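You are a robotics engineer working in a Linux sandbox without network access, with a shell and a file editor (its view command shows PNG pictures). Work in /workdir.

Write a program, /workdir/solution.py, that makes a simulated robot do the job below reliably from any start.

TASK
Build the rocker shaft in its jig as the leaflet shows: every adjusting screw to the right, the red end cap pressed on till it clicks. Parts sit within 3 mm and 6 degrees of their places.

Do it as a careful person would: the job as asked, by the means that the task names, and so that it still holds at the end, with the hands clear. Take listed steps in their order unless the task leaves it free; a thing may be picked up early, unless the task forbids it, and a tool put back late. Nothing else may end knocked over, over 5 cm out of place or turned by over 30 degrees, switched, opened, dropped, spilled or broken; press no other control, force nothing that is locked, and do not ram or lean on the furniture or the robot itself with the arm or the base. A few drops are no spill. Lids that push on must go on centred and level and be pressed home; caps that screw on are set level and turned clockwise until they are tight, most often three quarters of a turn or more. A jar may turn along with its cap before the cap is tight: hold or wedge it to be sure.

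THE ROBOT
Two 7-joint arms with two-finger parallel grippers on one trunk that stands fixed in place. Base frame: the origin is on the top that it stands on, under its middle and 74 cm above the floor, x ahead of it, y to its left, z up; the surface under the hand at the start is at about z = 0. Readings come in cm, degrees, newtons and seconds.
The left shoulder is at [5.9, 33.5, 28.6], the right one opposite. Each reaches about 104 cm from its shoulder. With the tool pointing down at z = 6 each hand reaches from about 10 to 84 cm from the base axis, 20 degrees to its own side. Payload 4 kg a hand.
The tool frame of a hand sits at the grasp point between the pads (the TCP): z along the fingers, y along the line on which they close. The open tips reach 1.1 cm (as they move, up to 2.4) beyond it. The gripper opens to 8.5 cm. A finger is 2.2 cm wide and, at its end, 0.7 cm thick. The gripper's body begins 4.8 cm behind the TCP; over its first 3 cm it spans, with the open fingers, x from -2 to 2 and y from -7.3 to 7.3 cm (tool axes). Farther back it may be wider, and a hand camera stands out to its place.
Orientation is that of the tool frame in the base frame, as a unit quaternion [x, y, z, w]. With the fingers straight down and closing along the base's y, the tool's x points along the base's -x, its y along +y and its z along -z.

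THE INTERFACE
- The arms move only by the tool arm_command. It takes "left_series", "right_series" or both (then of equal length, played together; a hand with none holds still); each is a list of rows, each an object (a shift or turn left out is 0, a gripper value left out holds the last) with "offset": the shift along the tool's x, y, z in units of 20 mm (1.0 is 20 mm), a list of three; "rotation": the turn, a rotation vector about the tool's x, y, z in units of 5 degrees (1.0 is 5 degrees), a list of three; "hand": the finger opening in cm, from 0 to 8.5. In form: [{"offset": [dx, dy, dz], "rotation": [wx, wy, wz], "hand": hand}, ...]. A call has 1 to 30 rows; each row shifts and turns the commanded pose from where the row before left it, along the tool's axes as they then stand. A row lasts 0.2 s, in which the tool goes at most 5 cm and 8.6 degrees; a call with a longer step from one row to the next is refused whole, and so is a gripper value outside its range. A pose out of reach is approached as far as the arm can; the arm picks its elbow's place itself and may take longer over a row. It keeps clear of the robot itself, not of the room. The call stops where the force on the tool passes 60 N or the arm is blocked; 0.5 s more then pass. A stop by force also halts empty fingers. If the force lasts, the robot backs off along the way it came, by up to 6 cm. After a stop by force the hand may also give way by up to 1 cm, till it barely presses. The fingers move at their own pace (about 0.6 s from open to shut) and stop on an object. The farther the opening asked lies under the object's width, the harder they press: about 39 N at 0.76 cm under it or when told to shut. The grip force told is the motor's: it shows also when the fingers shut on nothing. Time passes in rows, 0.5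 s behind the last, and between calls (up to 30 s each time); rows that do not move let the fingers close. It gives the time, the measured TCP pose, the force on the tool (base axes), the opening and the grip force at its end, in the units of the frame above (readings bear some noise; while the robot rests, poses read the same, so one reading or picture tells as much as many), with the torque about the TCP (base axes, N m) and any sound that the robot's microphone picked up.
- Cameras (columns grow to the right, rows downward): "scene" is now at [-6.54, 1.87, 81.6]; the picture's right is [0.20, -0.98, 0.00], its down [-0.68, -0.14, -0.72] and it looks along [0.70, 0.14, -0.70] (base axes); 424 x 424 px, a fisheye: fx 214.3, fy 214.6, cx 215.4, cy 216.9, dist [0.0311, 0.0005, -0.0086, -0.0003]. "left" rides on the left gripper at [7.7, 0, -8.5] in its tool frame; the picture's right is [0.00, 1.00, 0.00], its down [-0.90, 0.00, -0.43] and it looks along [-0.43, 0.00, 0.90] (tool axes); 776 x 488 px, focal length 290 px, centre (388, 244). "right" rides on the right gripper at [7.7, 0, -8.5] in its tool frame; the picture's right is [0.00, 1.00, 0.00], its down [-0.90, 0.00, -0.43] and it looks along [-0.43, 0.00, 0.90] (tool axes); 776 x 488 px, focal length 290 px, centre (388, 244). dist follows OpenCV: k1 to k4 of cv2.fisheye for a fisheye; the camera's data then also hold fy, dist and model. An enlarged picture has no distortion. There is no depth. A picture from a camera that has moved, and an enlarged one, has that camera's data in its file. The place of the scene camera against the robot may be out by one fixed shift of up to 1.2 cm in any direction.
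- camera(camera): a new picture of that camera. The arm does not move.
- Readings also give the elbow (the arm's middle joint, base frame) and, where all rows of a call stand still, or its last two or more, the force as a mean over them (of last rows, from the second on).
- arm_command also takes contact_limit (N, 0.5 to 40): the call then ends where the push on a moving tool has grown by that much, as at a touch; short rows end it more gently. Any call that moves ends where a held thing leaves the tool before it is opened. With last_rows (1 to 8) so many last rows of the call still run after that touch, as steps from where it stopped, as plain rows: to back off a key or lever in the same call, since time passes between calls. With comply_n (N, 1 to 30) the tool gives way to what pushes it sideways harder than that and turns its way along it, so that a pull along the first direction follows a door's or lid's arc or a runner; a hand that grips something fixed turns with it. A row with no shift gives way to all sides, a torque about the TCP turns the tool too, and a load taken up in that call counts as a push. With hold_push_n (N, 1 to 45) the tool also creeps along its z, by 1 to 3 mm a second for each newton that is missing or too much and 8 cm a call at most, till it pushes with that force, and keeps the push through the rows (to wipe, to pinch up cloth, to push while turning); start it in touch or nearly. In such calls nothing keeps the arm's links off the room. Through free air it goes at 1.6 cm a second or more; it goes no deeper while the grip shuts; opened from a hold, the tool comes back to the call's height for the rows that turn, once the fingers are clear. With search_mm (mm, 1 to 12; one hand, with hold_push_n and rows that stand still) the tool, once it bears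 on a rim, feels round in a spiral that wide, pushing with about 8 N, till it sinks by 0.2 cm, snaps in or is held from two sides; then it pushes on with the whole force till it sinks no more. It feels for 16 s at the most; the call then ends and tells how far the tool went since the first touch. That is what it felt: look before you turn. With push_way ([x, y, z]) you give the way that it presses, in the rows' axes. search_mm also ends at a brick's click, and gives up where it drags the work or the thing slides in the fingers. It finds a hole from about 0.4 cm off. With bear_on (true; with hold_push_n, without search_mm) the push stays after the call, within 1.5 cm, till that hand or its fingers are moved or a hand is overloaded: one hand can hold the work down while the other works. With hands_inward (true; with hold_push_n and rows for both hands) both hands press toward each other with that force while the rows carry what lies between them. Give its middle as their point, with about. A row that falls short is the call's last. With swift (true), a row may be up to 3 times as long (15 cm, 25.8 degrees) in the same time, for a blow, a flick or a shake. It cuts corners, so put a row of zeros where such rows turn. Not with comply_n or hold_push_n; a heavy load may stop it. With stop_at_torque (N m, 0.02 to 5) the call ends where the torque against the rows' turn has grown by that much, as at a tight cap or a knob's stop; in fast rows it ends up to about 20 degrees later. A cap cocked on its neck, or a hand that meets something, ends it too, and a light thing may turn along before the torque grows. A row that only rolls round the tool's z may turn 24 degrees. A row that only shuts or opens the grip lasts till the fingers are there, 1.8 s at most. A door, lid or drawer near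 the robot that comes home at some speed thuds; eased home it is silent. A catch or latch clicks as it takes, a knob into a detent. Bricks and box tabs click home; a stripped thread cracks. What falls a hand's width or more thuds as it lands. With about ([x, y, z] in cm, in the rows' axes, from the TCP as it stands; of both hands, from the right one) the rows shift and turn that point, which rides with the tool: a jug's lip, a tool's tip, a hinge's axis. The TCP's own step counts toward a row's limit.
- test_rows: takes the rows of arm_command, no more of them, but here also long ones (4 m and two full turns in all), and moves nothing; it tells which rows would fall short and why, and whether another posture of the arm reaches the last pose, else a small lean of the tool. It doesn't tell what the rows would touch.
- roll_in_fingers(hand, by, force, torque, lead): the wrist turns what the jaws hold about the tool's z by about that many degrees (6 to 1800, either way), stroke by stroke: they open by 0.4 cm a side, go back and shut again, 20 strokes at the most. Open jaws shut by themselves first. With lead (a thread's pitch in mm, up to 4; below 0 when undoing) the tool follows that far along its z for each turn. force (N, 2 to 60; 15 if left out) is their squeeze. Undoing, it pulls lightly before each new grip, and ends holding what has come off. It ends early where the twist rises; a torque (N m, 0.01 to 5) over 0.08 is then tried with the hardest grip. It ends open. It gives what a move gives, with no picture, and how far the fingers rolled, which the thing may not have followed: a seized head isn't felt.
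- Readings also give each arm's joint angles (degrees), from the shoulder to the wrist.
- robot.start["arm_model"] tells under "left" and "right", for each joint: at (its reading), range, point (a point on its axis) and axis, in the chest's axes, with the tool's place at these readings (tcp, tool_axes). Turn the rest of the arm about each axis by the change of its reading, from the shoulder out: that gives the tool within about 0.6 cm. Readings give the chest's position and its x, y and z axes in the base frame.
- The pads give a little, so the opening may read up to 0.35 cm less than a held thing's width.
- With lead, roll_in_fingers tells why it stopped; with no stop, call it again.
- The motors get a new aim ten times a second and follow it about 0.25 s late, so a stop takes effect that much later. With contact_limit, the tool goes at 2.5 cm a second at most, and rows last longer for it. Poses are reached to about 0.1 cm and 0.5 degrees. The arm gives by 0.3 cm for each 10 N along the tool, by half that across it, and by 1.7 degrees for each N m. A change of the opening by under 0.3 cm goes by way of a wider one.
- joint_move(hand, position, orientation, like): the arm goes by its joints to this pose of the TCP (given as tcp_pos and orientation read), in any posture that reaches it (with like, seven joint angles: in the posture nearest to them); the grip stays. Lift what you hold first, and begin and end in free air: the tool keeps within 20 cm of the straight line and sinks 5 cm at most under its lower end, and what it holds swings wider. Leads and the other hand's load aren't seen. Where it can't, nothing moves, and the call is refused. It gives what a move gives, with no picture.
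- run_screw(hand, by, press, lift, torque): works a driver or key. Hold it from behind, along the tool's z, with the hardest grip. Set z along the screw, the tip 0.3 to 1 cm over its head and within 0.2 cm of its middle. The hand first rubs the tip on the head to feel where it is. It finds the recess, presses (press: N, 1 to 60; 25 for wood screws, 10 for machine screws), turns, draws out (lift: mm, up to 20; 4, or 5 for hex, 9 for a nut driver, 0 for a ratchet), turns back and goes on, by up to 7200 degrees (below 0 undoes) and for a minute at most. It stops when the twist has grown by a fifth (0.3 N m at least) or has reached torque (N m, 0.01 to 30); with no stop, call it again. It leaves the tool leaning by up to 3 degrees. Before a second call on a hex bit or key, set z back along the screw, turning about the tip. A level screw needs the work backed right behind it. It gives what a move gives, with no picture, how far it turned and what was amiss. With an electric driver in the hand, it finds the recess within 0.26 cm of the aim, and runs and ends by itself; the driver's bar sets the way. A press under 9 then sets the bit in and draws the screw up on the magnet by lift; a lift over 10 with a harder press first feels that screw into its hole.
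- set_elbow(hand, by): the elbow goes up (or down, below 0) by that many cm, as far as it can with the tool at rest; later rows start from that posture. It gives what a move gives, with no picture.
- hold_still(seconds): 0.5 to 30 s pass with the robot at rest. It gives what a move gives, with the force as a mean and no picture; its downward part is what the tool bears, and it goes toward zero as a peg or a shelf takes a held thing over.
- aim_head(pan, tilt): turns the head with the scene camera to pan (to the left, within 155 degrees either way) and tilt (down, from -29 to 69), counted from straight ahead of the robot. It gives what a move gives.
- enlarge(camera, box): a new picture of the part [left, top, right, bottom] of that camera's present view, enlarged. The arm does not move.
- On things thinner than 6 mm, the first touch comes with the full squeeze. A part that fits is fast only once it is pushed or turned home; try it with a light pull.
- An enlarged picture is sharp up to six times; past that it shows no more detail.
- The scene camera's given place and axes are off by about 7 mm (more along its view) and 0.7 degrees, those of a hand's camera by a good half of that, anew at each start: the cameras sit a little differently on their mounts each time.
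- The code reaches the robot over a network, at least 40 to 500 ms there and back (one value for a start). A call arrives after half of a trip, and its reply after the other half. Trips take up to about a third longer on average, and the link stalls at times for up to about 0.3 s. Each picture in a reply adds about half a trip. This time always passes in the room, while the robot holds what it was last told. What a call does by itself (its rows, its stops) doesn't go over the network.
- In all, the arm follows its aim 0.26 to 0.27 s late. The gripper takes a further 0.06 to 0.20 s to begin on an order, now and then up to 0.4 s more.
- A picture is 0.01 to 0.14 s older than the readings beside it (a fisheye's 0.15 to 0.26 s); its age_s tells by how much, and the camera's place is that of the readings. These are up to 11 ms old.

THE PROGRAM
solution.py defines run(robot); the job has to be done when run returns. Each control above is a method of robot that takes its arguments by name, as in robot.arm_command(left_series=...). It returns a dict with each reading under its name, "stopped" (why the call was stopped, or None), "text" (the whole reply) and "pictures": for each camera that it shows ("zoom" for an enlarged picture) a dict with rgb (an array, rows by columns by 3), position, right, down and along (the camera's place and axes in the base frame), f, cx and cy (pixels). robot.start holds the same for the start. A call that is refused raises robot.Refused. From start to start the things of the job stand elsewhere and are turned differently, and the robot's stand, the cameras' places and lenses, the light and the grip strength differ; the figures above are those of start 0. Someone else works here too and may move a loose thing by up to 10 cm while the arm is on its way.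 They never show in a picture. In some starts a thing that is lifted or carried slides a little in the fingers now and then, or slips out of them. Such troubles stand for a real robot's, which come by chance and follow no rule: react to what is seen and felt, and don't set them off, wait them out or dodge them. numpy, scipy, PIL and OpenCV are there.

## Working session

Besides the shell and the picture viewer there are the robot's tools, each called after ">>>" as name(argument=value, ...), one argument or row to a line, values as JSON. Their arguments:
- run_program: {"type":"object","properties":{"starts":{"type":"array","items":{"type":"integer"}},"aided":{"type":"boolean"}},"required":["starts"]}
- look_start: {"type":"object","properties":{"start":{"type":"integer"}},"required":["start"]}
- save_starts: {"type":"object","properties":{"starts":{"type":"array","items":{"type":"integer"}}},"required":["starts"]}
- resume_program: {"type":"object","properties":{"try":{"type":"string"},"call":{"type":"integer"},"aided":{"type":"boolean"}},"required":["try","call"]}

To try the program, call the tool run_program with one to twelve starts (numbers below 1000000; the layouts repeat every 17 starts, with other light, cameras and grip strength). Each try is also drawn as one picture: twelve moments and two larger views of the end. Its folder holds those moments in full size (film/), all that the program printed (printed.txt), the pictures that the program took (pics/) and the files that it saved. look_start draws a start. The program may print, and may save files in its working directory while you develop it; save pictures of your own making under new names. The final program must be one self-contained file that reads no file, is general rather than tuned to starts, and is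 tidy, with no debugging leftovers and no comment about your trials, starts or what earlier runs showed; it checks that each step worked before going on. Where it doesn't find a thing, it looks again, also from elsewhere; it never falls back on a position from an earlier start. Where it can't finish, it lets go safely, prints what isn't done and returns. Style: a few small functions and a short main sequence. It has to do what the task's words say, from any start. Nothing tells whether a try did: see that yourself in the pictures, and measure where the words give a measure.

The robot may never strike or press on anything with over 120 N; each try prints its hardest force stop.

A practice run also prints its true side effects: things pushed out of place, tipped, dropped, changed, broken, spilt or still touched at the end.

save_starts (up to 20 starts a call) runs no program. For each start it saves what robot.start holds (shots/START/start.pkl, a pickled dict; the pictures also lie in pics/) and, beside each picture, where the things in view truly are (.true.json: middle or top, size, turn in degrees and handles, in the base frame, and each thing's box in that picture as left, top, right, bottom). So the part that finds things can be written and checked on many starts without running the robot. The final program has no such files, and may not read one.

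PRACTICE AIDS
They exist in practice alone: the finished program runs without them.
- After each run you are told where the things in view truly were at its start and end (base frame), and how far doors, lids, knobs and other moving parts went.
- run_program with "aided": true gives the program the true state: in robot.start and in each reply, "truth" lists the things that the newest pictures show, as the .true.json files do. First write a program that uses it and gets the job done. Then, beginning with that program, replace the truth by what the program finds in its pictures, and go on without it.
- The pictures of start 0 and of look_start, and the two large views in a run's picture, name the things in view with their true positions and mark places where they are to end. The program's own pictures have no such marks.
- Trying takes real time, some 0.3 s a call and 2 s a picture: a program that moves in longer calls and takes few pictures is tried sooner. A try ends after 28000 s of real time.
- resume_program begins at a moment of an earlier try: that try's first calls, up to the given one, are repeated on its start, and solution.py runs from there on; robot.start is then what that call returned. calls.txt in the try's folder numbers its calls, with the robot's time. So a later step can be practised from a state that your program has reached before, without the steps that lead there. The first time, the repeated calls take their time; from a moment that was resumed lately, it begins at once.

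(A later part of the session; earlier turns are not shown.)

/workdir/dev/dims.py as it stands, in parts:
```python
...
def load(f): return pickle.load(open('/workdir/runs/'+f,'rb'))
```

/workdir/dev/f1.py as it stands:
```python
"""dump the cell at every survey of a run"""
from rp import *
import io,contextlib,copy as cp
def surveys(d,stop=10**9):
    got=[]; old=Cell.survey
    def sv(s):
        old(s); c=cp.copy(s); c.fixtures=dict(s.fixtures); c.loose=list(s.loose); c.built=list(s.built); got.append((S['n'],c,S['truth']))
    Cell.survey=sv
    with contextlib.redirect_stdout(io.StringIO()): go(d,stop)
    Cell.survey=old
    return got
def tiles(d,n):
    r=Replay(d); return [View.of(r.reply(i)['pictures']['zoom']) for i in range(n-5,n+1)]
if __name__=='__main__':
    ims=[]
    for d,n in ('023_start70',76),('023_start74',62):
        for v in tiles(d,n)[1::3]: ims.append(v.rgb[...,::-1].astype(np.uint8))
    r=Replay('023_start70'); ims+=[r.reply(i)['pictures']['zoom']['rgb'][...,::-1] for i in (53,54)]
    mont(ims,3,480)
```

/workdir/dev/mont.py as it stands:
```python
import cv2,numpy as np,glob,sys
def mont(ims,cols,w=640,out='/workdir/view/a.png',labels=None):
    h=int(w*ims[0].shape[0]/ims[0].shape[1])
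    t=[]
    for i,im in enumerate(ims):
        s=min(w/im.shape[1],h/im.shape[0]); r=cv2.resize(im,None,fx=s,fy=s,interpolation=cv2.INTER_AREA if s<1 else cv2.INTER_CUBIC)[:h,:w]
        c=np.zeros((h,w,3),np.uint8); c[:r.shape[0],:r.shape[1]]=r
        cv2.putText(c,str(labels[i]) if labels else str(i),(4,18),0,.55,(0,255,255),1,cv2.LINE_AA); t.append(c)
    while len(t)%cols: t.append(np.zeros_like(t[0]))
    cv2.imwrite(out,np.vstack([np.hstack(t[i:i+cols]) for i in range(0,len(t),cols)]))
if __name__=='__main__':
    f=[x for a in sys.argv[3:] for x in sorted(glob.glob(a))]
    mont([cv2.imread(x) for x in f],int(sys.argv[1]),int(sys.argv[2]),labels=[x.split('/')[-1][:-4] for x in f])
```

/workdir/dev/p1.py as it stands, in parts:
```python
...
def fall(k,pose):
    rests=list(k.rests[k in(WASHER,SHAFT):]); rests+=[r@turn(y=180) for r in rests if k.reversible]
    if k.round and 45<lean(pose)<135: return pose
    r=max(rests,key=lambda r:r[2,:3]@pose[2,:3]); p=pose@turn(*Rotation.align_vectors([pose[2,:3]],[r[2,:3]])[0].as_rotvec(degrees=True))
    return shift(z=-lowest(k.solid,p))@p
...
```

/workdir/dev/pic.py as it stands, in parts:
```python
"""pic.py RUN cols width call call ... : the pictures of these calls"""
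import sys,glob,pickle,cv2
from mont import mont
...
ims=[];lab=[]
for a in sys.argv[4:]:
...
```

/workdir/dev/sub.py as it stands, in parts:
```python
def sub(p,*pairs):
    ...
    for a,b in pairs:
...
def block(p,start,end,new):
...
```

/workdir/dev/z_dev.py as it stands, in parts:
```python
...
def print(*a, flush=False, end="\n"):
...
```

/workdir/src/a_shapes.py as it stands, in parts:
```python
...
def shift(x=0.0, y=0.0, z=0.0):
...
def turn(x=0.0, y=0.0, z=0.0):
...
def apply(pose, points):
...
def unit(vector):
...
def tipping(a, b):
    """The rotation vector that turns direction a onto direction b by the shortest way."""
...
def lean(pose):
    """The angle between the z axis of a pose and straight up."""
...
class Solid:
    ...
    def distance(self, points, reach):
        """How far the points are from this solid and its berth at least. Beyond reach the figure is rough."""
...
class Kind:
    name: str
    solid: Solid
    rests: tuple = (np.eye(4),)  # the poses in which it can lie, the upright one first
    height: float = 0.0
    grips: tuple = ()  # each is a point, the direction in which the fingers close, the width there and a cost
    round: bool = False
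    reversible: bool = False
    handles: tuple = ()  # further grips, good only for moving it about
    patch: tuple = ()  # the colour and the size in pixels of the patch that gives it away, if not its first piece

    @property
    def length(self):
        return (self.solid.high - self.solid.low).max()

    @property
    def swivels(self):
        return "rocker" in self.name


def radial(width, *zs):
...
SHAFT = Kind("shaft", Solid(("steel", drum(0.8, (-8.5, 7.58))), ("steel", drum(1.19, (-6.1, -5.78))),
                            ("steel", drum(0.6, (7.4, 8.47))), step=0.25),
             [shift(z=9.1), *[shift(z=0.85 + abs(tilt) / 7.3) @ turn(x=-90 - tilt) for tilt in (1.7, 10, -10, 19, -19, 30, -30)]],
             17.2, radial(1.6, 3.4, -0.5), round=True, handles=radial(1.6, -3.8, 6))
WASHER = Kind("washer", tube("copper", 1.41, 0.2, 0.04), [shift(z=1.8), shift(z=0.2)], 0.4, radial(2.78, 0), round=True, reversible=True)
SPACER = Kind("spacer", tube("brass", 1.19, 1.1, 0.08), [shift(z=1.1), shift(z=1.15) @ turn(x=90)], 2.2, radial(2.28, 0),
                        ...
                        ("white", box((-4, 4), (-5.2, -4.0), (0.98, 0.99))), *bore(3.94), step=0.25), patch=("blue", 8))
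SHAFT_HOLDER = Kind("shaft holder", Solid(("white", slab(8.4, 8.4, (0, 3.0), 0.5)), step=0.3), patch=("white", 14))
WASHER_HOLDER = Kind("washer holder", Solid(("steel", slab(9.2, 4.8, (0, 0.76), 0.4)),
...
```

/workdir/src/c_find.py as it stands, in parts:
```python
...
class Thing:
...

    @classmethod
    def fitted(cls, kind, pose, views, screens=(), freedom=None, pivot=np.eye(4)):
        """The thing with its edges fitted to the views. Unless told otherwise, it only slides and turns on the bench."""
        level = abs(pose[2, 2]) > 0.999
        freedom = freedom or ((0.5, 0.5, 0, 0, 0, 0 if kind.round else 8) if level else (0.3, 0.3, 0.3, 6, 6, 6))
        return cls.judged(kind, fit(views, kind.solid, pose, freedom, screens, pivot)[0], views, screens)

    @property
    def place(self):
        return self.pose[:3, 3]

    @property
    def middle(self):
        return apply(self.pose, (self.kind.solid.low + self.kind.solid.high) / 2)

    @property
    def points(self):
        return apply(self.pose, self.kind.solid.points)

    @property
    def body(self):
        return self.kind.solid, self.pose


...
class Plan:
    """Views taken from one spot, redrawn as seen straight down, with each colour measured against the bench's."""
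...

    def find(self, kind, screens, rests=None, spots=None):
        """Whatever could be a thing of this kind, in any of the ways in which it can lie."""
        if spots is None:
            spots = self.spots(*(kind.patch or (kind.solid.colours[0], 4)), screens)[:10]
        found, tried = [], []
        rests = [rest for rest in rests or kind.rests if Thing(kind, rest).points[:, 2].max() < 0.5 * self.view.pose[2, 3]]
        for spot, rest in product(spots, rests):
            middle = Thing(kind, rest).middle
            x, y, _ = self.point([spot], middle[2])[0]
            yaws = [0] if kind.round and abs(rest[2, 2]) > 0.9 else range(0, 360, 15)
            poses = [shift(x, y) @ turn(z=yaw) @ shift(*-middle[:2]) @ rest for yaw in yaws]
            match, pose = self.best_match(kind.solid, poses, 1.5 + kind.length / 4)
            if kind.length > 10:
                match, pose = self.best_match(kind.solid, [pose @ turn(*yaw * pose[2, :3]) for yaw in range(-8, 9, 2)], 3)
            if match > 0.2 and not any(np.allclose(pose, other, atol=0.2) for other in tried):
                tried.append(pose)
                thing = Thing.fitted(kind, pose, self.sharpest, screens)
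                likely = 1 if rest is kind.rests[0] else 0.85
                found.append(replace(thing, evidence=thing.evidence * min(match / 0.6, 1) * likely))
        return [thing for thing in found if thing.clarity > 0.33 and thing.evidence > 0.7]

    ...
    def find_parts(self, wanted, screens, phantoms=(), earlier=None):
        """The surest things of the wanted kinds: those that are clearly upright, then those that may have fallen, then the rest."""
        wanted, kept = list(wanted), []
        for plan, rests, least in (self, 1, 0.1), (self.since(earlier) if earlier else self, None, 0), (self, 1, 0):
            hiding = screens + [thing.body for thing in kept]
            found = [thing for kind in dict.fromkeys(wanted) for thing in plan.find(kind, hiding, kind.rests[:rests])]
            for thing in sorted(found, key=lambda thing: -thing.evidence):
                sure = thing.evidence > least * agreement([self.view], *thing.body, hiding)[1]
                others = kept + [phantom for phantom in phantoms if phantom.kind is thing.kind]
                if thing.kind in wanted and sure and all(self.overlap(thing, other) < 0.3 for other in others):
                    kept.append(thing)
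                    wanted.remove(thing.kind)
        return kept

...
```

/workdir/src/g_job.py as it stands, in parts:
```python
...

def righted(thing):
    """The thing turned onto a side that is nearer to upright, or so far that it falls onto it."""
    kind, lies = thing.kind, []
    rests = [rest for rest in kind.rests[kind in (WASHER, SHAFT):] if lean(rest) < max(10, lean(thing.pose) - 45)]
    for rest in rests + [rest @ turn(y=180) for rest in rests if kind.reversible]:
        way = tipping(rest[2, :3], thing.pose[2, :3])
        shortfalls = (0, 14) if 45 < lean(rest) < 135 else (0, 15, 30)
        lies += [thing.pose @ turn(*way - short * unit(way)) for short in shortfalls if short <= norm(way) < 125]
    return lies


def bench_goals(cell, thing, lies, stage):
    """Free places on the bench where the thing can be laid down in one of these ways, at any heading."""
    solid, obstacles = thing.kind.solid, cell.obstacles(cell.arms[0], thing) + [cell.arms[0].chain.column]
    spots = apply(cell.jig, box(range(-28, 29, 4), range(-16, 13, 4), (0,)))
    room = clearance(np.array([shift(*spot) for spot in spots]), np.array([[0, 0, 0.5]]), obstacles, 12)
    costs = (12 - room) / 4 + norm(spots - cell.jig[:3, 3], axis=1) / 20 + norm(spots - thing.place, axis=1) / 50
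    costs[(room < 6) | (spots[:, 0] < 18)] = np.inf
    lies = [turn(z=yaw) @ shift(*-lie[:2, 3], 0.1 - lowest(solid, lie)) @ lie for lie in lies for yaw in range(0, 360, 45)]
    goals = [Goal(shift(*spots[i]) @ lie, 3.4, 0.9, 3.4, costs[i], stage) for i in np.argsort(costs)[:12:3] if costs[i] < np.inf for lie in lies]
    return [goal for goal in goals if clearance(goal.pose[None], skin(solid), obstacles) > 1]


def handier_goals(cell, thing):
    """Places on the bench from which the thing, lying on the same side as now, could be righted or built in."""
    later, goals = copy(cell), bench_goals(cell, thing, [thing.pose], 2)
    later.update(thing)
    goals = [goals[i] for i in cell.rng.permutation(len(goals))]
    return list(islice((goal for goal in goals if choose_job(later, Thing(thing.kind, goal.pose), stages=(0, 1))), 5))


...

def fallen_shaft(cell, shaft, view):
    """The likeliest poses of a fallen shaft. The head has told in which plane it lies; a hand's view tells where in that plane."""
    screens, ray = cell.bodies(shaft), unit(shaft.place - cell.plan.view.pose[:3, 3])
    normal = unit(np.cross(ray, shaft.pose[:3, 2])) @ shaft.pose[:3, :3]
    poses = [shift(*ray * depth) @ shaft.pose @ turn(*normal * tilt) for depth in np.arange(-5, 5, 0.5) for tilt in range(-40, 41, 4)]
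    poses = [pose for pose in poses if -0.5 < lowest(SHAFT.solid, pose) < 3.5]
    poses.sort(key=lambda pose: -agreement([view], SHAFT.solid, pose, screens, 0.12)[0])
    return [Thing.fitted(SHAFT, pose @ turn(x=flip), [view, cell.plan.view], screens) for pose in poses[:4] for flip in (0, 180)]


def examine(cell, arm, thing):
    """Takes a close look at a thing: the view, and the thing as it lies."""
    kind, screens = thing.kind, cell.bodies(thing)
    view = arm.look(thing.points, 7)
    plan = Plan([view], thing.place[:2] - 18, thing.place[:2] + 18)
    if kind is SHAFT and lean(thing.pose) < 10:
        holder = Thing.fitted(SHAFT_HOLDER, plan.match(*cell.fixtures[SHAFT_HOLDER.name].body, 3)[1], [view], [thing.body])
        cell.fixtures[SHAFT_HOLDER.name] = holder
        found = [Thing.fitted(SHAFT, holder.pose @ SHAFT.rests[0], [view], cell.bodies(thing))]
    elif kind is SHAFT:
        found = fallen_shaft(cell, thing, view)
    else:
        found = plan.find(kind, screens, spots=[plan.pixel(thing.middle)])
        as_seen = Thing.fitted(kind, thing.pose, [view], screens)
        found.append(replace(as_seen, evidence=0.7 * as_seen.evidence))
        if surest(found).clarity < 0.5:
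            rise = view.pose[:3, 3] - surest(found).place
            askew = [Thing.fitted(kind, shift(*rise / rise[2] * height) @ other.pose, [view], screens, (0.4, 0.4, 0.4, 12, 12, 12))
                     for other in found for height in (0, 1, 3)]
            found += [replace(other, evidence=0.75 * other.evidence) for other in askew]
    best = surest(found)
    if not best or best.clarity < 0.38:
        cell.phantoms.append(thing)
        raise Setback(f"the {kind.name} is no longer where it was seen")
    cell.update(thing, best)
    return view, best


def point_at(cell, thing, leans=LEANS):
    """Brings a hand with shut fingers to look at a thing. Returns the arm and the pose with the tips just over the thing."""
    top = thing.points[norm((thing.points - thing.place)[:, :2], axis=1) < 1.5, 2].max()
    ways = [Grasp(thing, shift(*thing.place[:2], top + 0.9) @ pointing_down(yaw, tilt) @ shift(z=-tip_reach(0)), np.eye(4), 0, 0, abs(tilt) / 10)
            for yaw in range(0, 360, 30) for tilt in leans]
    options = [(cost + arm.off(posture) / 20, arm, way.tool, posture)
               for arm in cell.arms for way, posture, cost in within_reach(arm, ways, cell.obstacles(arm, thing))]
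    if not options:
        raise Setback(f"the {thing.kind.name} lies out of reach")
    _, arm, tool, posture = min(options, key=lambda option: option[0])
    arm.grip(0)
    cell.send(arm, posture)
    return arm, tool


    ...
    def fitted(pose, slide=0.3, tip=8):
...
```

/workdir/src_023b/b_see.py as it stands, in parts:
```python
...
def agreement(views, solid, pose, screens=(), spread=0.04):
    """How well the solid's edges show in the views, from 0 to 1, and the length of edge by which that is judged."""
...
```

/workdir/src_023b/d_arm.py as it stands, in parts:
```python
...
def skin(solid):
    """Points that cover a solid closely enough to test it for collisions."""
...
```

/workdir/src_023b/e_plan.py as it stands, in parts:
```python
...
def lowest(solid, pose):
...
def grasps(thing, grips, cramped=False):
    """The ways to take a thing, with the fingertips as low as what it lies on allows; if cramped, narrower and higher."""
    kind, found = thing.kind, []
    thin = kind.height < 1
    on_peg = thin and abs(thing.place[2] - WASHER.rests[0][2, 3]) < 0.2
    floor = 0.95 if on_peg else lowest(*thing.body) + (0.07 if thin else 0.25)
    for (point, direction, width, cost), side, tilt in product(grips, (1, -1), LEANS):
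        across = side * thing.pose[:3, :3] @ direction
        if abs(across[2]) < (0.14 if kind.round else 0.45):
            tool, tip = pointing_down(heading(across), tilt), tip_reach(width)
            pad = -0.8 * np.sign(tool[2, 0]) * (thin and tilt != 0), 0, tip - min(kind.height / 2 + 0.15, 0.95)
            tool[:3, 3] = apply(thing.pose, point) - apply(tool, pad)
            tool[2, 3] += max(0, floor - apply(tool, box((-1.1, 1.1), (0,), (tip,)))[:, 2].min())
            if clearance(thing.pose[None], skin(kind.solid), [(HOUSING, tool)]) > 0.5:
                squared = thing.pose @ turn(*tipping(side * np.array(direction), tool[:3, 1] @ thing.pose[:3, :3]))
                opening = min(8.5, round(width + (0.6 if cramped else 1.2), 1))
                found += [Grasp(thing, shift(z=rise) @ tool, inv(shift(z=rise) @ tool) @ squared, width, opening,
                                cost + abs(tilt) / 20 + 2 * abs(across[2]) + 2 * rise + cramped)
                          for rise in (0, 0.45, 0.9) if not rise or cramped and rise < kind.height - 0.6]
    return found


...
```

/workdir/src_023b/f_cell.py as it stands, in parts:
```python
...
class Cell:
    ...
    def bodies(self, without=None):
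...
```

```bash
cd /workdir && cat > dev/lg.sh <<'E'
#!/bin/sh
# lg.sh RUN [from] [width]: the log without stage-2 look-ahead noise
awk -v from=${2:-41} '{n=substr($1,2)+0} n>=from && /^\[/' /workdir/runs/$1/dev.txt | grep -v "TRACE\|agreement\|on_shaft NO" | awk '{k=$1 $3} {if (k==p && $3=="choose_job") {l=$0} else {if (l) print l; l=$0}; p=k} END {print l}' | sed "s/\['jig.*holder'\]//; s/  */ /g; s/ ([0-9.]*)$//; s/stopped in row/row/; s/the force on the tool changed.*/touch/" | cut -c1-${3:-150}
E
chmod +x dev/lg.sh; for s in 85 88 87; do echo == $s; dev/lg.sh 025_start$s 50 130; done
```

```text
== 85
[51 147s] take w1.56
[53 153s] arm_command STOP None ['heard: thud']
[54 154s] DROPPED at [32.14 6.11 23.15] 12 16
[54 154s] >>> Setback: the shaft slipped out.
[64 167s] survey ped[14 3 1] exh[ 23 -18 1] exh[ 12 -23 1] inl[39 19 1] inl[21 23 1] ped[34 29 1] was[ 35 -22 2] was[ 37 -17 2] sp
[68 190s] choose_job l cost 6.6 lean 20>51 w1.6 z15 q[ 71 37 -2 90 19 66 -135]
[71 198s] examine shaft [ 30.1 -4.25 3.02 161.28 71.39] c0.46 TRUE [30.6, -2.8, 3.3] 147.0 109
[71 198s] choose_job l cost 3.7 lean 0>1 w1.6 z13 q[ 57 29 0 101 0 50 51] SETDOWN2 to [ 19. -8. 4. 161. 71.]
[75 218s] examine shaft [ 30.2 -4.28 2.81 161.46 71.07] c0.45 TRUE [30.6, -2.8, 3.3] 147.0 109
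[75 218s] choose_job l cost 3.9 lean 0>1 w1.6 z13 q[ 56 29 -2 101 1 50 50] SETDOWN2 to [ 19. -8. 4. -154. 71.]
[81 231s] take w1.55
[85 236s] measure_hold w1.55 d[ 0.05 -0.04 0.3 ] rot[ 1.91 0.24 -0.03] part [ 18.98 -7.93 11.34 -153.82 71.23] TRUE [18.2, -6.4, 1
[93 263s] lower tcp [19.28 -8.53 5.11]
[104 276s] survey ped[14 3 1] exh[ 23 -18 1] exh[ 12 -23 1] inl[39 19 1] inl[21 23 1] ped[34 29 1] end[31 -9 1] was[ 35 -22 2] spa
[104 276s] choose_job l cost 2.9 lean 0>1 w1.6 z12 q[ 82 24 0 110 0 46 145] SETDOWN2 to [19. -8. 2. 43. 80.]
[109 308s] examine shaft [14. -9.33 0.94 40.04 87.99] c0.55 TRUE [13.7, -9.5, 1.0] -138.0 92
[109 308s] choose_job l cost 6.4 lean 0>1 w1.6 z12 q[ 77 28 -4 105 3 47 148] SETDOWN2 to [19. -8. 2. 40. 88.]
[117 326s] >>> Setback: the fingers didn't get hold of the shaft.
[128 342s] survey ped[14 3 1] exh[ 23 -18 1] exh[ 12 -23 1] inl[21 23 1] inl[39 19 1] ped[34 29 1] end[31 -9 1] was[ 35 -22 2] spa
[128 342s] choose_job l cost 2.7 lean 0>1 w1.6 z11 q[ 80 29 0 105 0 46 -31] SETDOWN2 to [ 19. -8. 1. -139. 92.]
[134 372s] examine shaft [ 13.47 -9.88 0.54 -138.97 94.91] c0.47 TRUE [13.4, -9.8, 1.0] -139.0 92
[134 372s] choose_job l cost 4.9 lean 0>2 w1.6 z11 q[ 81 29 0 105 0 46 -31] SETDOWN2 to [ 19. -8. 2. -139. 95.]
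[141 386s] take w1.53
[145 391s] measure_hold w1.53 d[-0.02 0.06 -0.33] rot[ 4.05 2.03 -0. ] part [ 19.16 -8.33 9.89 -138.6 92.84] TRUE [19.1, -8.3, 10.
[153 404s] lower tcp [18.86 -7.54 3.14]
[165 418s] survey ped[14 3 1] exh[ 23 -18 1] exh[ 12 -23 1] inl[21 23 1] inl[39 19 1] ped[34 29 1] end[31 -9 1] was[ 35 -22 2] was
[165 418s] choose_job r cost 5.8 lean 45>47 w1.6 z16 q[ 5 38 8 126 -42 60 -11]
[168 437s] examine shaft [ 19. -7.92 1.05 -139.53 91.46] c0.49 TRUE [19.0, -7.8, 1.0] -139.0 92
[168 437s] choose_job r cost 5.5 lean 45>46 w1.6 z16 q[ 5 38 8 126 -43 60 -11]
[174 447s] take w1.53
[178 453s] measure_hold w1.53 d[-0.05 0.1 -0.14] rot[ 0.19 -0.43 0. ] part [ 30.85 3.87 18.19 -119.64 0.92] TRUE [30.8, 4.0, 18.1]
[186 466s] lower tcp [29.63 4.9 14.51]
[190 471s] on_shaft YES shaft [ 30.97 3.91 10.26 -89.76 0.14] c0.69 TRUE [31.0, 4.0, 10.1] -132.0 0 dz 0.16 dyaw -0.0 each [0.0, 0
[190 471s] >>> Not done: enough. Not built in: washer, inlet rocker, pedestal, exhaust rocker, spacer, inlet rocker, pedestal, exh
[195 486s] END
== 88
[52 144s] take w1.61
[55 152s] DROPPED at [28.7 22.76 22.23] 8 17
[55 152s] >>> Setback: the shaft slipped out.
[65 160s] survey exh[ 3 -14 1] ped[15 8 1] inl[18 28 1] ped[ 15 -23 1] inl[27 26 1] spa[14 14 1] end[29 -8 1] was[ 35 -13 2] was[3
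[69 186s] choose_job r cost 10.7 lean 45>49 w1.6 z28 q[ 93 44 -5 106 73 50 -139]
[77 207s] examine shaft [ 29.86 19.67 1.1 106.51 93.17] c0.67 TRUE [29.9, 19.8, 1.0] -77.0 92
[77 207s] choose_job r cost 9.6 lean 45>48 w1.6 z14 q[ 93 44 -4 107 74 50 -140]
[86 220s] take w1.6
[89 230s] arm_command STOP row 1 (right hand): the held thing left the tool; the commanded pose is now the measured one 
[89 230s] >>> Setback: the shaft slipped out.
[99 240s] survey exh[ 3 -14 1] ped[15 8 1] inl[18 28 1] ped[ 15 -23 1] inl[27 26 1] spa[14 14 1] end[29 -8 1] was[ 35 -13 2] was[3
[103 265s] choose_job r cost 4.3 lean 0>5 w1.6 z13 q[52 46 0 67 0 67 82] SETDOWN2 to [ 30. 37. 3. 179. 76.]
[112 294s] examine shaft [ 40.78 16.59 0.76 -126.57 92.34] c0.53 TRUE [40.3, 16.7, 1.0] -129.0 92
[112 294s] choose_job r cost 7.1 lean 0>3 w1.6 z11 q[47 49 -4 64 4 67 91] SETDOWN2 to [ 38. 37. 1. -172. 92.]
[119 309s] arm_command STOP row 7 (right hand): touch
[119 309s] >>> Setback: the fingers met something at the shaft.
[130 322s] survey exh[ 3 -14 1] ped[15 8 1] inl[18 28 1] ped[ 15 -23 1] inl[27 26 1] spa[14 14 1] end[29 -8 1] was[ 35 -13 2] was[
[130 322s] choose_job l cost 3.5 lean 0>2 w1.6 z13 q[ 28 26 0 107 0 47 -161] SETDOWN2 to [ 38. 37. 3. 174. 75.]
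[134 354s] examine shaft [ 40.61 16.42 1.14 -127.49 91.75] c0.53 TRUE [40.3, 16.7, 1.0] -129.0 92
[134 354s] choose_job l cost 5.6 lean 0>3 w1.6 z11 q[ 30 27 5 107 -3 45 -166] SETDOWN2 to [ 34. 37. 1. -127. 92.]
[140 366s] take w1.59
[144 371s] measure_hold w1.59 d[ 0.25 0.04 -0.01] rot[ 2.2 0.34 -0. ] part [ 33.78 37.13 9.33 -127.44 92.54] TRUE [33.7, 37.1, 9.3
[152 384s] lower tcp [36.76 34.61 2.69]
[162 397s] survey exh[ 3 -14 1] ped[15 8 1] inl[18 28 1] ped[ 15 -23 1] inl[27 26 1] spa[14 14 1] was[ 35 -13 2] end[29 -8 1] was[
[162 397s] choose_job l cost 8.7 lean 45>46 w1.6 z17 q[ 33 57 31 80 -4 89 -147]
[166 425s] examine shaft [ 33.79 36.58 0.78 -125.72 91.42] c0.41 TRUE [33.5, 36.4, 1.0] 92.0 92
[166 425s] choose_job l cost 6.3 lean 45>46 w1.6 z16 q[ 33 58 32 80 -5 89 -146]
[175 438s] take w1.55
[177 446s] arm_command STOP row 30 (left hand): the held thing left the tool; the commanded pose is now the measured one 
[177 446s] >>> Setback: the shaft slipped out.
[187 456s] survey exh[ 3 -14 1] ped[15 8 1] inl[18 28 1] ped[ 15 -23 1] inl[27 26 1] spa[14 14 1] end[29 -8 1] was[ 35 -13 2] was[
[191 480s] choose_job r cost 3.9 lean 0>4 w1.6 z13 q[ 75 42 0 76 0 62 -89] SETDOWN2 to [ 38. 33. 3. 124. 78.]
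[199 504s] examine shaft [23.7 20.3 1.37 71.65 90.89] c0.56 TRUE [23.3, 20.5, 1.0] 64.0 92
[199 504s] choose_job r cost 4.2 lean 0>0 w1.6 z11 q[ 78 43 1 76 -1 61 -95] SETDOWN2 to [ 34. 37. 1. 162. 91.]
[205 518s] take w1.55
[209 524s] measure_hold w1.55 d[-0.17 0.04 0.17] rot[0.56 0.7 0. ] part [ 33.99 36.83 9.13 161.66 91.59] TRUE [33.9, 36.8, 9.1] 15
[214 533s] lower tcp [32.22 31.27 3.23]
[226 549s] survey exh[ 3 -14 1] ped[15 8 1] ped[ 15 -23 1] inl[27 26 1] spa[14 14 1] end[29 -8 1] was[ 35 -13 2] was[35 -8 2] inl[
[226 549s] choose_job r cost 12.2 lean 45>46 w1.6 z18 q[ 87 48 33 104 -124 28 115]
[233 586s] examine shaft [ 34.07 36.64 1.24 161.79 90.82] c0.61 TRUE [34.0, 36.7, 1.0] 154.0 92
[233 586s] choose_job r cost 9.9 lean 45>46 w1.6 z17 q[ 88 49 35 105 -125 29 116]
[240 596s] take w1.57
[245 606s] measure_hold w1.57 d[-0. -0.07 0.02] rot[0.14 0.75 0. ] part [25.98 9.08 18.13 -0.14 0.88] TRUE [25.9, 9.2, 18.2] 77.0 
[251 617s] lower tcp [26.03 7.22 10.63]
[255 621s] on_shaft YES shaft [ 26.06 8.92 10.16 -90.08 0.14] c0.62 TRUE [26.0, 9.0, 10.1] 77.0 0 dz 0.06 dyaw -0.0 each [0.66, 0.
[255 621s] >>> Not done: enough. Not built in: washer, inlet rocker, pedestal, exhaust rocker, spacer, inlet rocker, pedestal, exh
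[260 635s] END
== 87
[51 142s] take w1.57
[54 149s] DROPPED at [30.97 3.91 23.46] 14 15
[54 149s] >>> Setback: the shaft slipped out.
[64 159s] survey exh[ 3 -10 1] inl[34 27 1] exh[ 11 -19 1] ped[ 41 -22 1] ped[54 20 1] end[ 30 -15 1] spa[30 -9 1] was[ 38 -10 2] 
[68 182s] choose_job r cost 4.1 lean 0>0 w1.6 z12 q[64 34 0 92 0 53 71] SETDOWN2 to [ 23. 24. 2. -90. 80.]
[76 205s] examine shaft [ 27.64 10.44 3.23 -139.19 108.57] c0.47 TRUE [27.8, 10.2, 3.3] 65.0 109
[76 205s] choose_job None
[76 205s] >>> Setback: zero-size array to reduction operation maximum which has no identity.
[87 247s] survey exh[ 3 -10 1] inl[34 27 1] ped[ 41 -22 1] exh[ 11 -19 1] ped[54 20 1] end[ 30 -15 1] spa[30 -9 1] was[ 38 -10 2] 
[87 247s] choose_job r cost 3.6 lean 0>1 w1.6 z12 q[64 34 0 92 0 53 71] SETDOWN2 to [ 19. 20. 3. 180. 79.]
[93 279s] examine shaft [ 27.61 10.46 3.26 -138.3 108.28] c0.47 TRUE [27.8, 10.2, 3.3] 65.0 109
[93 279s] choose_job None
[93 279s] >>> Setback: zero-size array to reduction operation maximum which has no identity.
[104 321s] survey exh[ 3 -10 1] inl[34 27 1] ped[ 41 -22 1] exh[ 11 -19 1] ped[54 20 1] end[ 30 -15 1] spa[30 -9 1] was[ 38 -10 2]
[104 321s] choose_job r cost 3.1 lean 0>0 w1.6 z14 q[ 68 33 0 90 0 57 -100] SETDOWN2 to [ 27. 20. 3. 103. 72.]
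[110 349s] examine shaft [26.99 11.15 2.95 40.59 71.66] c0.40 TRUE [27.8, 10.2, 3.3] 65.0 109
[110 349s] choose_job r cost 3.2 lean 0>2 w1.6 z12 q[ 71 36 4 90 -3 54 -115] SETDOWN2 to [19. -8. 4. 41. 72.]
[116 360s] take w1.54
[120 365s] measure_hold w1.54 d[ 0.75 0.05 -0.29] rot[ 0.11 -0.94 -0. ] part [19.65 -8.76 11.85 40.71 72.48] TRUE [20.2, -9.3, 12.
[128 388s] lower tcp [16.07 -4.73 3.24]
[139 401s] survey exh[ 3 -10 1] inl[34 27 1] exh[ 11 -19 1] ped[ 41 -22 1] ped[54 20 1] end[ 30 -15 1] spa[30 -9 1] was[ 38 -10 2]
[143 423s] choose_job r cost 7.4 lean 45>39 w1.6 z15 q[ -9 41 -22 124 -29 48 150]
[147 446s] examine shaft [ 20.01 -8.17 1.23 -133.78 91.48] c0.54 TRUE [19.9, -8.6, 1.0] 49.0 92
[147 446s] choose_job l cost 3.5 lean 0>1 w1.6 z11 q[ 73 26 0 110 0 44 151] SETDOWN2 to [ 31. -24. 1. -134. 91.]
[155 474s] examine shaft [ 20.1 -8.23 1.07 -133.72 91.7 ] c0.55 TRUE [19.9, -8.6, 1.0] 49.0 92
[155 474s] choose_job l cost 3.6 lean 0>7 w1.6 z11 q[ 70 27 -4 109 2 44 148] SETDOWN2 to [ 27. -24. 1. -134. 92.]
[161 491s] take w1.55
[165 496s] measure_hold w1.55 d[-0.22 0.09 -0.01] rot[ 0.18 -0.02 0.01] part [ 27.12 -24.19 9.17 -133.87 92.03] TRUE [27.0, -24.2,
[170 515s] lower tcp [ 24.26 -21.62 2.69]
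[181 529s] survey exh[ 3 -10 1] inl[34 27 1] ped[ 41 -22 1] exh[ 11 -19 1] ped[54 20 1] end[ 30 -15 1] spa[30 -9 1] was[ 38 -10 2]
[181 529s] choose_job l cost 7.7 lean 45>45 w1.6 z17 q[ 91 39 1 122 116 33 -156]
[187 554s] examine shaft [ 27.06 -23.94 0.92 45.29 93.26] c0.43 TRUE [27.0, -23.9, 1.0] 49.0 92
[187 554s] choose_job l cost 9.5 lean 45>48 w1.6 z17 q[ 87 38 -4 123 115 36 -154]
[195 565s] take w1.57
[199 573s] measure_hold w1.57 d[-0.13 -0.05 -0.01] rot[ 0.85 -0.57 0. ] part [ 31.4 3.95 18.32 -60.87 0.94] TRUE [31.3, 3.9, 18.3]
[203 580s] lower tcp [29.32 3. 10.5 ]
[207 585s] on_shaft YES shaft [ 31.03 3.97 10.14 -90.09 0.08] c0.64 TRUE [31.0, 4.0, 10.1] -115.0 0 dz 0.04 dyaw 0.0 each [0.69, 0
[207 585s] >>> Not done: enough. Not built in: washer, inlet rocker, pedestal, exhaust rocker, spacer, inlet rocker, pedestal, exh
[211 595s] END
```

```bash
cd /workdir && dev/lg.sh 025_start89 50 130 | grep -v survey; dev/lg.sh 025_start86 50 130 | head -8; cd dev; python3 - <<'E'
import pickle
for s,n in (89,None),(86,None):
    L=pickle.load(open(f'/workdir/runs/025_start{s}/log.pkl','rb'))
    print([(i,x[1]['camera'][0]) for i,x in enumerate(L) if x[0]=='enlarge' and x[1]['camera']!='scene' and i>50])
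E
```

```text
[50 111s] DROPPED at [36.02 -0.95 34.73] 4 20
[50 111s] >>> Setback: the shaft slipped out.
[62 132s] choose_job r cost 8.0 lean 33>47 w1.6 z15 q[ 91 34 -6 112 33 61 -152]
[69 152s] examine shaft [21.44 -4.09 1. 56.25 92.43] c0.47 TRUE [21.3, -4.0, 1.0] -125.0 92
[69 152s] choose_job l cost 2.5 lean 0>8 w1.6 z11 q[ 67 27 0 110 0 44 146] SETDOWN2 to [20. 5. 1. 56. 92.]
[77 187s] examine shaft [21.33 -4.09 1.11 56.6 91.23] c0.51 TRUE [21.3, -4.0, 1.0] -125.0 92
[77 187s] choose_job l cost 4.4 lean 0>6 w1.6 z11 q[ 64 27 -4 109 3 44 144] SETDOWN2 to [ 20. 5. 1. -78. 91.]
[83 199s] take w1.56
[88 209s] measure_hold w1.56 d[-0.04 0.03 -0.03] rot[ 2.91 -0.91 0. ] part [ 20.44 4.9 9.07 -78.42 92.09] TRUE [20.5, 4.9, 9.1] 10
[96 218s] lower tcp [20.04 4.7 2.65]
[106 228s] choose_job l cost 0.5 lean 0>0 w1.6 z21 q[ 76 4 0 116 0 60 134]
[110 245s] >>> Setback: the shaft is no longer where it was seen.
[122 270s] choose_job r cost 5.5 lean 45>34 w1.6 z17 q[-17 40 4 112 -22 71 -11]
[125 284s] >>> Setback: the shaft is no longer where it was seen.
[134 291s] choose_job r cost 3.7 lean 20>41 w1.6 z19 q[ 85 18 -10 117 32 46 76]
[139 313s] examine shaft [ 21.42 5.53 4.83 105.47 123.17] c0.39 TRUE [20.6, 5.1, 1.0] 100.0 92
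[139 313s] choose_job None
[139 313s] >>> Setback: zero-size array to reduction operation maximum which has no identity.
[150 356s] choose_job r cost 3.7 lean 20>41 w1.6 z19 q[ 85 18 -10 117 32 47 -104]
[155 376s] examine shaft [ 22.91 5.86 1.48 102.31 82.78] c0.47 TRUE [20.6, 5.1, 1.0] 100.0 92
[155 376s] choose_job r cost 2.9 lean 0>5 w1.6 z12 q[ 70 26 0 109 0 45 122] SETDOWN2 to [20. 5. 2. 57. 83.]
[159 400s] examine shaft [ 22.62 5.78 1.97 101.54 88.21] c0.44 TRUE [20.6, 5.1, 1.0] 100.0 92
[159 400s] choose_job r cost 3.1 lean 0>6 w1.6 z11 q[ 64 28 -3 105 2 47 124] SETDOWN2 to [20. 5. 1. 57. 88.]
[162 412s] >>> Setback: the shaft has moved.
[173 425s] choose_job r cost 3.6 lean 20>39 w1.6 z19 q[ 85 18 -10 117 32 47 -105]
[178 445s] examine shaft [ 22.4 5.75 1.98 101.67 84.63] c0.44 TRUE [20.6, 5.1, 1.0] 100.0 92
[178 445s] choose_job r cost 2.6 lean 0>4 w1.6 z11 q[ 66 28 0 106 0 47 -55] SETDOWN2 to [20. 5. 2. 57. 85.]
[181 458s] examine shaft [ 22.58 5.79 1.47 101.47 87.68] c0.49 TRUE [20.6, 5.1, 1.0] 100.0 92
[181 458s] choose_job r cost 4.1 lean 0>3 w1.6 z11 q[ 65 28 -1 106 1 46 -55] SETDOWN2 to [ 20. 5. 2. -79. 88.]
[187 473s] take w1.55
[191 481s] measure_hold w1.55 d[0. 0. 0.] rot[-0. 0. 0.] part [ 20.55 4.75 9.46 -78.75 87.68] TRUE [22.3, 5.1, 9.5] -80.0 92
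[199 503s] lower tcp [20. 4.74 2.82]
[209 512s] choose_job l cost 0.8 lean 0>0 w1.6 z21 q[ 60 7 0 112 0 61 152]
[213 530s] >>> Setback: the shaft is no longer where it was seen.
[225 554s] choose_job r cost 6.1 lean 45>34 w1.6 z17 q[-42 45 -31 112 -4 65 145]
[229 572s] >>> Setback: the shaft is no longer where it was seen.
[239 586s] choose_job None
[239 586s] >>> Setback: zero-size array to reduction operation maximum which has no identity.
[245 586s] choose_job None
[245 586s] >>> Setback: zero-size array to reduction operation maximum which has no identity.
[253 635s] choose_job r cost 8.6 lean 45>34 w1.6 z17 q[-18 40 4 113 -23 71 -11]
[256 648s] >>> Setback: the shaft is no longer where it was seen.
[265 656s] choose_job None
[265 656s] >>> Setback: zero-size array to reduction operation maximum which has no identity.
[273 688s] choose_job r cost 9.0 lean 45>34 w1.6 z17 q[-42 45 -31 112 -4 65 145]
[277 707s] >>> Setback: the shaft is no longer where it was seen.
[277 707s] >>> Not done: the shaft is no longer where it was seen. Not built in: shaft, washer, inlet rocker, pedestal, exhaust ro
[281 721s] END
[51 121s] take w1.58
[54 127s] DROPPED at [30.96 -5.93 23.1 ] 14 16
[54 127s] >>> Setback: the shaft slipped out.
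[64 137s] survey inl[18 28 1] exh[ 23 -36 1] inl[32 16 1] exh[ 22 -27 1] ped[31 33 1] ped[ 34 -35 1] end[ 45 -13 1] spa[19 -5 1] w
[68 153s] choose_job None
[68 153s] >>> Setback: zero-size array to reduction operation maximum which has no identity.
[78 187s] survey inl[18 28 1] exh[ 23 -36 1] exh[ 22 -27 1] ped[31 33 1] inl[32 16 1] ped[ 34 -35 1] end[ 45 -13 1] spa[19 -5 1] w
[78 187s] choose_job None
[(62, 'l'), (69, 'r'), (77, 'l'), (80, 'l'), (87, 'l'), (110, 'l'), (122, 'r'), (125, 'r'), (139, 'r'), (155, 'r'), (159, 'r'), (162, 'r'), (178, 'r'), (181, 'r'), (184, 'r'), (190, 'r'), (213, 'l'), (225, 'r'), (229, 'r'), (253, 'r'), (256, 'r'), (273, 'r'), (277, 'r')]
[(68, 'l')]
```

```bash
cd /workdir/dev && cat > g3.py <<'E'
from f1 import *
ims=[]
for d,n in ('025_start89',106),('025_start86',64),('025_start87',64):
    p=Plan(tiles(d,n),(0,-30),(60,30)); ims.append(np.rot90(p.view.rgb[...,::-1].astype(np.uint8)).copy())
mont(ims,3,450,out='/workdir/view/b.png')
E
python3 g3.py; python3 pic.py 025_start89 3 450 77 139 159 && python3 -c "
import cv2,numpy as np
cv2.imwrite('/workdir/view/a.png',np.vstack([cv2.imread('/workdir/view/b.png'),cv2.imread('/workdir/view/a.png')]))"; grep survey ../runs/025_start89/dev.txt | grep -o "^\[[0-9]*\|sha\[[^]]*\][/0-9]*" | tr '\n' ' '
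```

```text
[8 sha[34  0  9] [38 sha[36 -1  9] [59 sha[21 -4  2]/80 [106 sha[13  3  9] [120 [134 sha[22  5  5]/61 [150 sha[22  5  5]/61 [173 sha[21  5  5]/59 [209 sha[22  5  9] [223 [239 sha[42 -2  1]/94 [245 sha[42 -2  1]/93 [251 [265 sha[42 -2  1]/93 [271 
```

View /workdir/view/a.png

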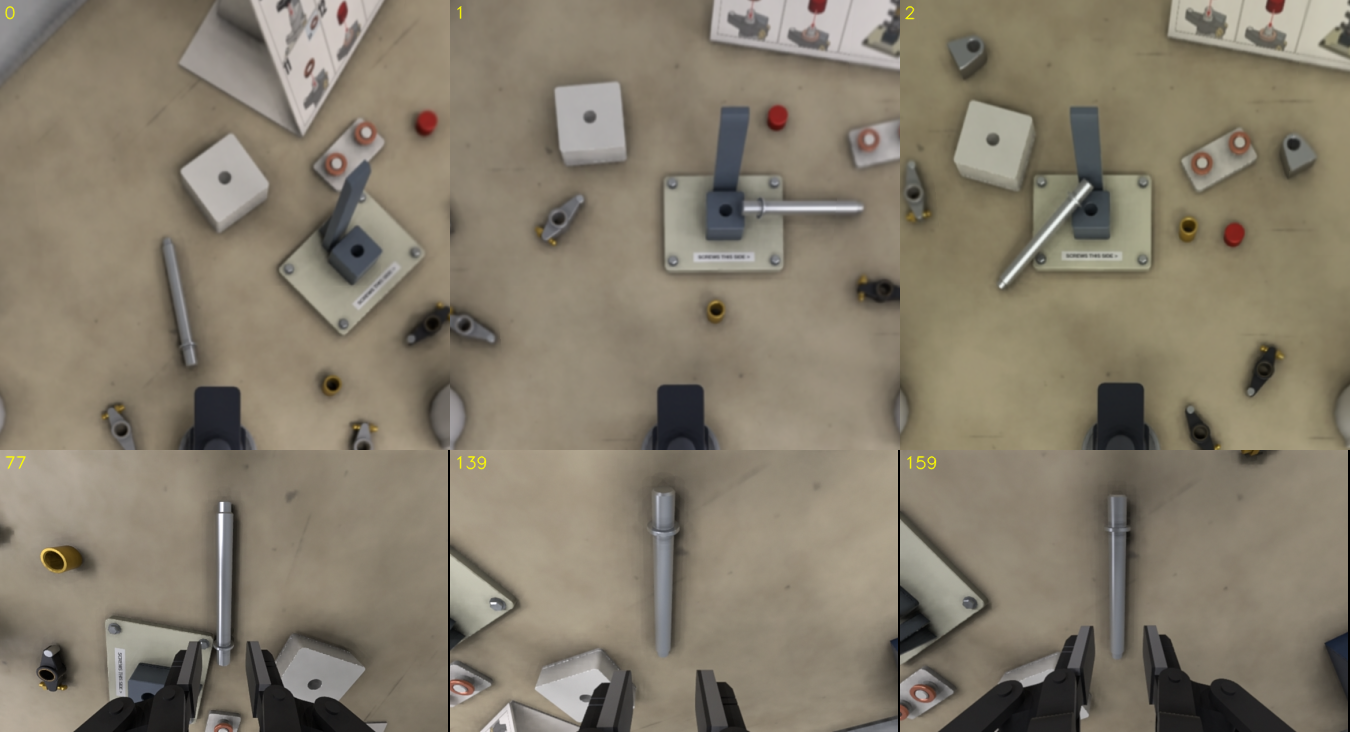

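```bash
cd /workdir/dev && python3 - <<'E'
from sub import *
sub('src/c_find.py',
('''        level = abs(pose[2, 2]) > 0.999
        freedom = freedom or ((0.5, 0.5, 0, 0, 0, 0 if kind.round else 8) if level else (0.3, 0.3, 0.3, 6, 6, 6))
''','''        level, rolling = abs(pose[2, 2]) > 0.999, kind.round and abs(pose[2, 2]) < 0.035
        if not freedom:
            freedom = (0.5, 0.5, 0, 0, 0, 0 if kind.round and level else 8) if level or rolling else (0.3, 0.3, 0.3, 6, 6, 6)
            pivot = inv(pose) @ shift(*pose[:3, 3])
'''),
('''    @property
    def body(self):
        return self.kind.solid, self.pose
''','''    @property
    def body(self):
        return self.kind.solid, self.pose

    def borne(self, bodies):
        """Whether the bench and these bodies would keep the thing as it is, or it would fall."""
        points = apply(self.pose, skin(self.kind.solid))
        gaps = np.min([points[:, 2], *(solid.distance(apply(inv(pose), points), 1) + solid.berth for solid, pose in bodies)], axis=0)
        feet = points[gaps < 0.5, :2].astype(np.float32)
        return len(feet) > 0 and cv2.pointPolygonTest(cv2.convexHull(feet), self.middle[:2].tolist(), True) > -1
'''),
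('''                likely = 1 if rest is kind.rests[0] else 0.85
''','''                likely = (1 if rest is kind.rests[0] else 0.85) * (1 if thing.borne(screens) else 0.5)
'''))
sub('src/a_shapes.py',
('''             [shift(z=9.1), *[shift(z=0.85 + abs(tilt) / 7.3) @ turn(x=-90 - tilt) for tilt in (1.7, 10, -10, 19, -19, 30, -30)]],''',
'''             [shift(z=0.97) @ turn(x=-91.7)],'''),
('''17.2, radial(1.6, 3.4, -0.5), round=True, handles=radial(1.6, -3.8, 6))''','''17.2, radial(1.6, 3.4, -0.5), round=True, handles=radial(1.6, -3.8, 6),
             propped=[shift(z=0.85 + abs(tilt) / 7.3) @ turn(x=-90 - tilt) for tilt in (10, -10, 19, -19, 30, -30)])'''),
('''[shift(z=1.8), shift(z=0.2)], 0.4, radial(2.78, 0), round=True, reversible=True)''','''[shift(z=0.2)], 0.4, radial(2.78, 0), round=True, reversible=True,
              propped=[shift(z=1.8)])'''),
('''    rests: tuple = (np.eye(4),)  # the poses in which it can lie, the upright one first
''','''    rests: tuple = (np.eye(4),)  # the poses in which it can lie on the bench, the likeliest first
'''),
('''    patch: tuple''','''    propped: tuple = ()  # further poses in which it may be found on top of something
    patch: tuple'''),
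('''SHAFT_HOLDER = Kind''','''IN_HOLDER = shift(z=9.1)  # the shaft in its holder's frame
SHAFT_HOLDER = Kind'''))
sub('src/c_find.py',
('''    def find(self, kind, screens, rests=None, spots=None):
        """Whatever could be a thing of this kind, in any of the ways in which it can lie."""''','''    def find(self, kind, screens, rests=None, spots=None):
        """Whatever could be a thing of this kind, in so many of the ways in which it can lie."""'''),
('''        rests = [rest for rest in rests or kind.rests if Thing(kind, rest).points[:, 2].max() < 0.5 * self.view.pose[2, 3]]
''','''        rests = [rest for rest in [*kind.rests[:rests], *kind.propped] if Thing(kind, rest).points[:, 2].max() < 0.5 * self.view.pose[2, 3]]
'''),
('''(1 if rest is kind.rests[0] else 0.85)''','''(1 if lean(rest) < 1 or rest is kind.rests[0] else 0.85)'''),
('''plan.find(kind, hiding, kind.rests[:rests])]''','''plan.find(kind, hiding, rests)]'''))
sub('src/e_plan.py',('WASHER.rests[0][2, 3]','WASHER.propped[0][2, 3]'))
sub('src/f_cell.py',('.pose @ SHAFT.rests[0]','.pose @ IN_HOLDER'))
sub('src/g_job.py',('holder.pose @ SHAFT.rests[0]','holder.pose @ IN_HOLDER'),
('''    top = thing.points[norm((thing.points - thing.place)[:, :2], axis=1) < 1.5, 2].max()
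''','''    points = apply(thing.pose, skin(thing.kind.solid))
    top = points[norm((points - thing.place)[:, :2], axis=1) < 1.5, 2].max()
'''),
('''    later, goals = copy(cell), bench_goals(cell, thing, [thing.pose], 2)''','''    way = min(ways_to_lie(thing), key=lambda found: norm(found[1]))[1]
    later, goals = copy(cell), bench_goals(cell, thing, [thing.pose @ turn(*way)], 2)'''))
block('src/g_job.py','def righted','def bench_goals','''def ways_to_lie(thing):
    """For each side on which the thing can lie: how far from upright that is, and the rotation vector that turns it there."""
    rests = [*thing.kind.rests, *(rest @ turn(y=180) for rest in thing.kind.rests if thing.kind.reversible)]
    return [(min(lean(rest), 180 - lean(rest)) if thing.kind.reversible else lean(rest), tipping(rest[2, :3], thing.pose[2, :3])) for rest in rests]


def righted(thing):
    """The thing turned onto a side that is nearer to upright, or so far that it falls onto it."""
    return [thing.pose @ turn(*way - short * unit(way)) for tilt, way in ways_to_lie(thing) if tilt < max(10, lean(thing.pose) - 45)
            for short in ((0, 14) if 45 < tilt < 135 else (0, 15, 30)) if short <= norm(way) < 125]


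''')
block('src/g_job.py','def fallen_shaft','def examine','''def leaning_shafts(cell, shaft, view):
    """The likeliest poses of a shaft that leans on something. The head has told in which plane it lies; a hand's view tells where in it."""
    screens, ray = cell.bodies(shaft), unit(shaft.place - cell.plan.view.pose[:3, 3])
    normal = unit(np.cross(ray, shaft.pose[:3, 2])) @ shaft.pose[:3, :3]
    poses = [shift(*ray * depth) @ shaft.pose @ turn(*normal * tilt) for depth in np.arange(-5, 5, 0.5) for tilt in range(-40, 41, 4)]
    poses = [pose for pose in poses if -0.5 < lowest(SHAFT.solid, pose) < 3.5 and Thing(SHAFT, pose).borne(screens)]
    poses.sort(key=lambda pose: -agreement([view], SHAFT.solid, pose, screens, 0.12)[0])
    return [Thing.fitted(SHAFT, pose @ shift(z=slide) @ turn(y=flip), [view, cell.plan.view], screens, (0.3, 0.3, 0.3, 6, 6, 0))
            for pose in poses[:3] for flip in (0, 180) for slide in (-1, 0, 1)]


''')
E
cat ../src/g_job.py | sed -n '/^def examine/,/^def point_at/p'
```

```text
def examine(cell, arm, thing):
    """Takes a close look at a thing: the view, and the thing as it lies."""
    kind, screens = thing.kind, cell.bodies(thing)
    view = arm.look(thing.points, 7)
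    plan = Plan([view], thing.place[:2] - 18, thing.place[:2] + 18)
    if kind is SHAFT and lean(thing.pose) < 10:
        holder = Thing.fitted(SHAFT_HOLDER, plan.match(*cell.fixtures[SHAFT_HOLDER.name].body, 3)[1], [view], [thing.body])
        cell.fixtures[SHAFT_HOLDER.name] = holder
        found = [Thing.fitted(SHAFT, holder.pose @ IN_HOLDER, [view], cell.bodies(thing))]
    elif kind is SHAFT:
        found = fallen_shaft(cell, thing, view)
    else:
        found = plan.find(kind, screens, spots=[plan.pixel(thing.middle)])
        as_seen = Thing.fitted(kind, thing.pose, [view], screens)
        found.append(replace(as_seen, evidence=0.7 * as_seen.evidence))
        if surest(found).clarity < 0.5:
            rise = view.pose[:3, 3] - surest(found).place
            askew = [Thing.fitted(kind, shift(*rise / rise[2] * height) @ other.pose, [view], screens, (0.4, 0.4, 0.4, 12, 12, 12))
                     for other in found for height in (0, 1, 3)]
            found += [replace(other, evidence=0.75 * other.evidence) for other in askew]
    best = surest(found)
    if not best or best.clarity < 0.38:
        cell.phantoms.append(thing)
        raise Setback(f"the {kind.name} is no longer where it was seen")
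    cell.update(thing, best)
    return view, best


def point_at(cell, thing, leans=LEANS):
```

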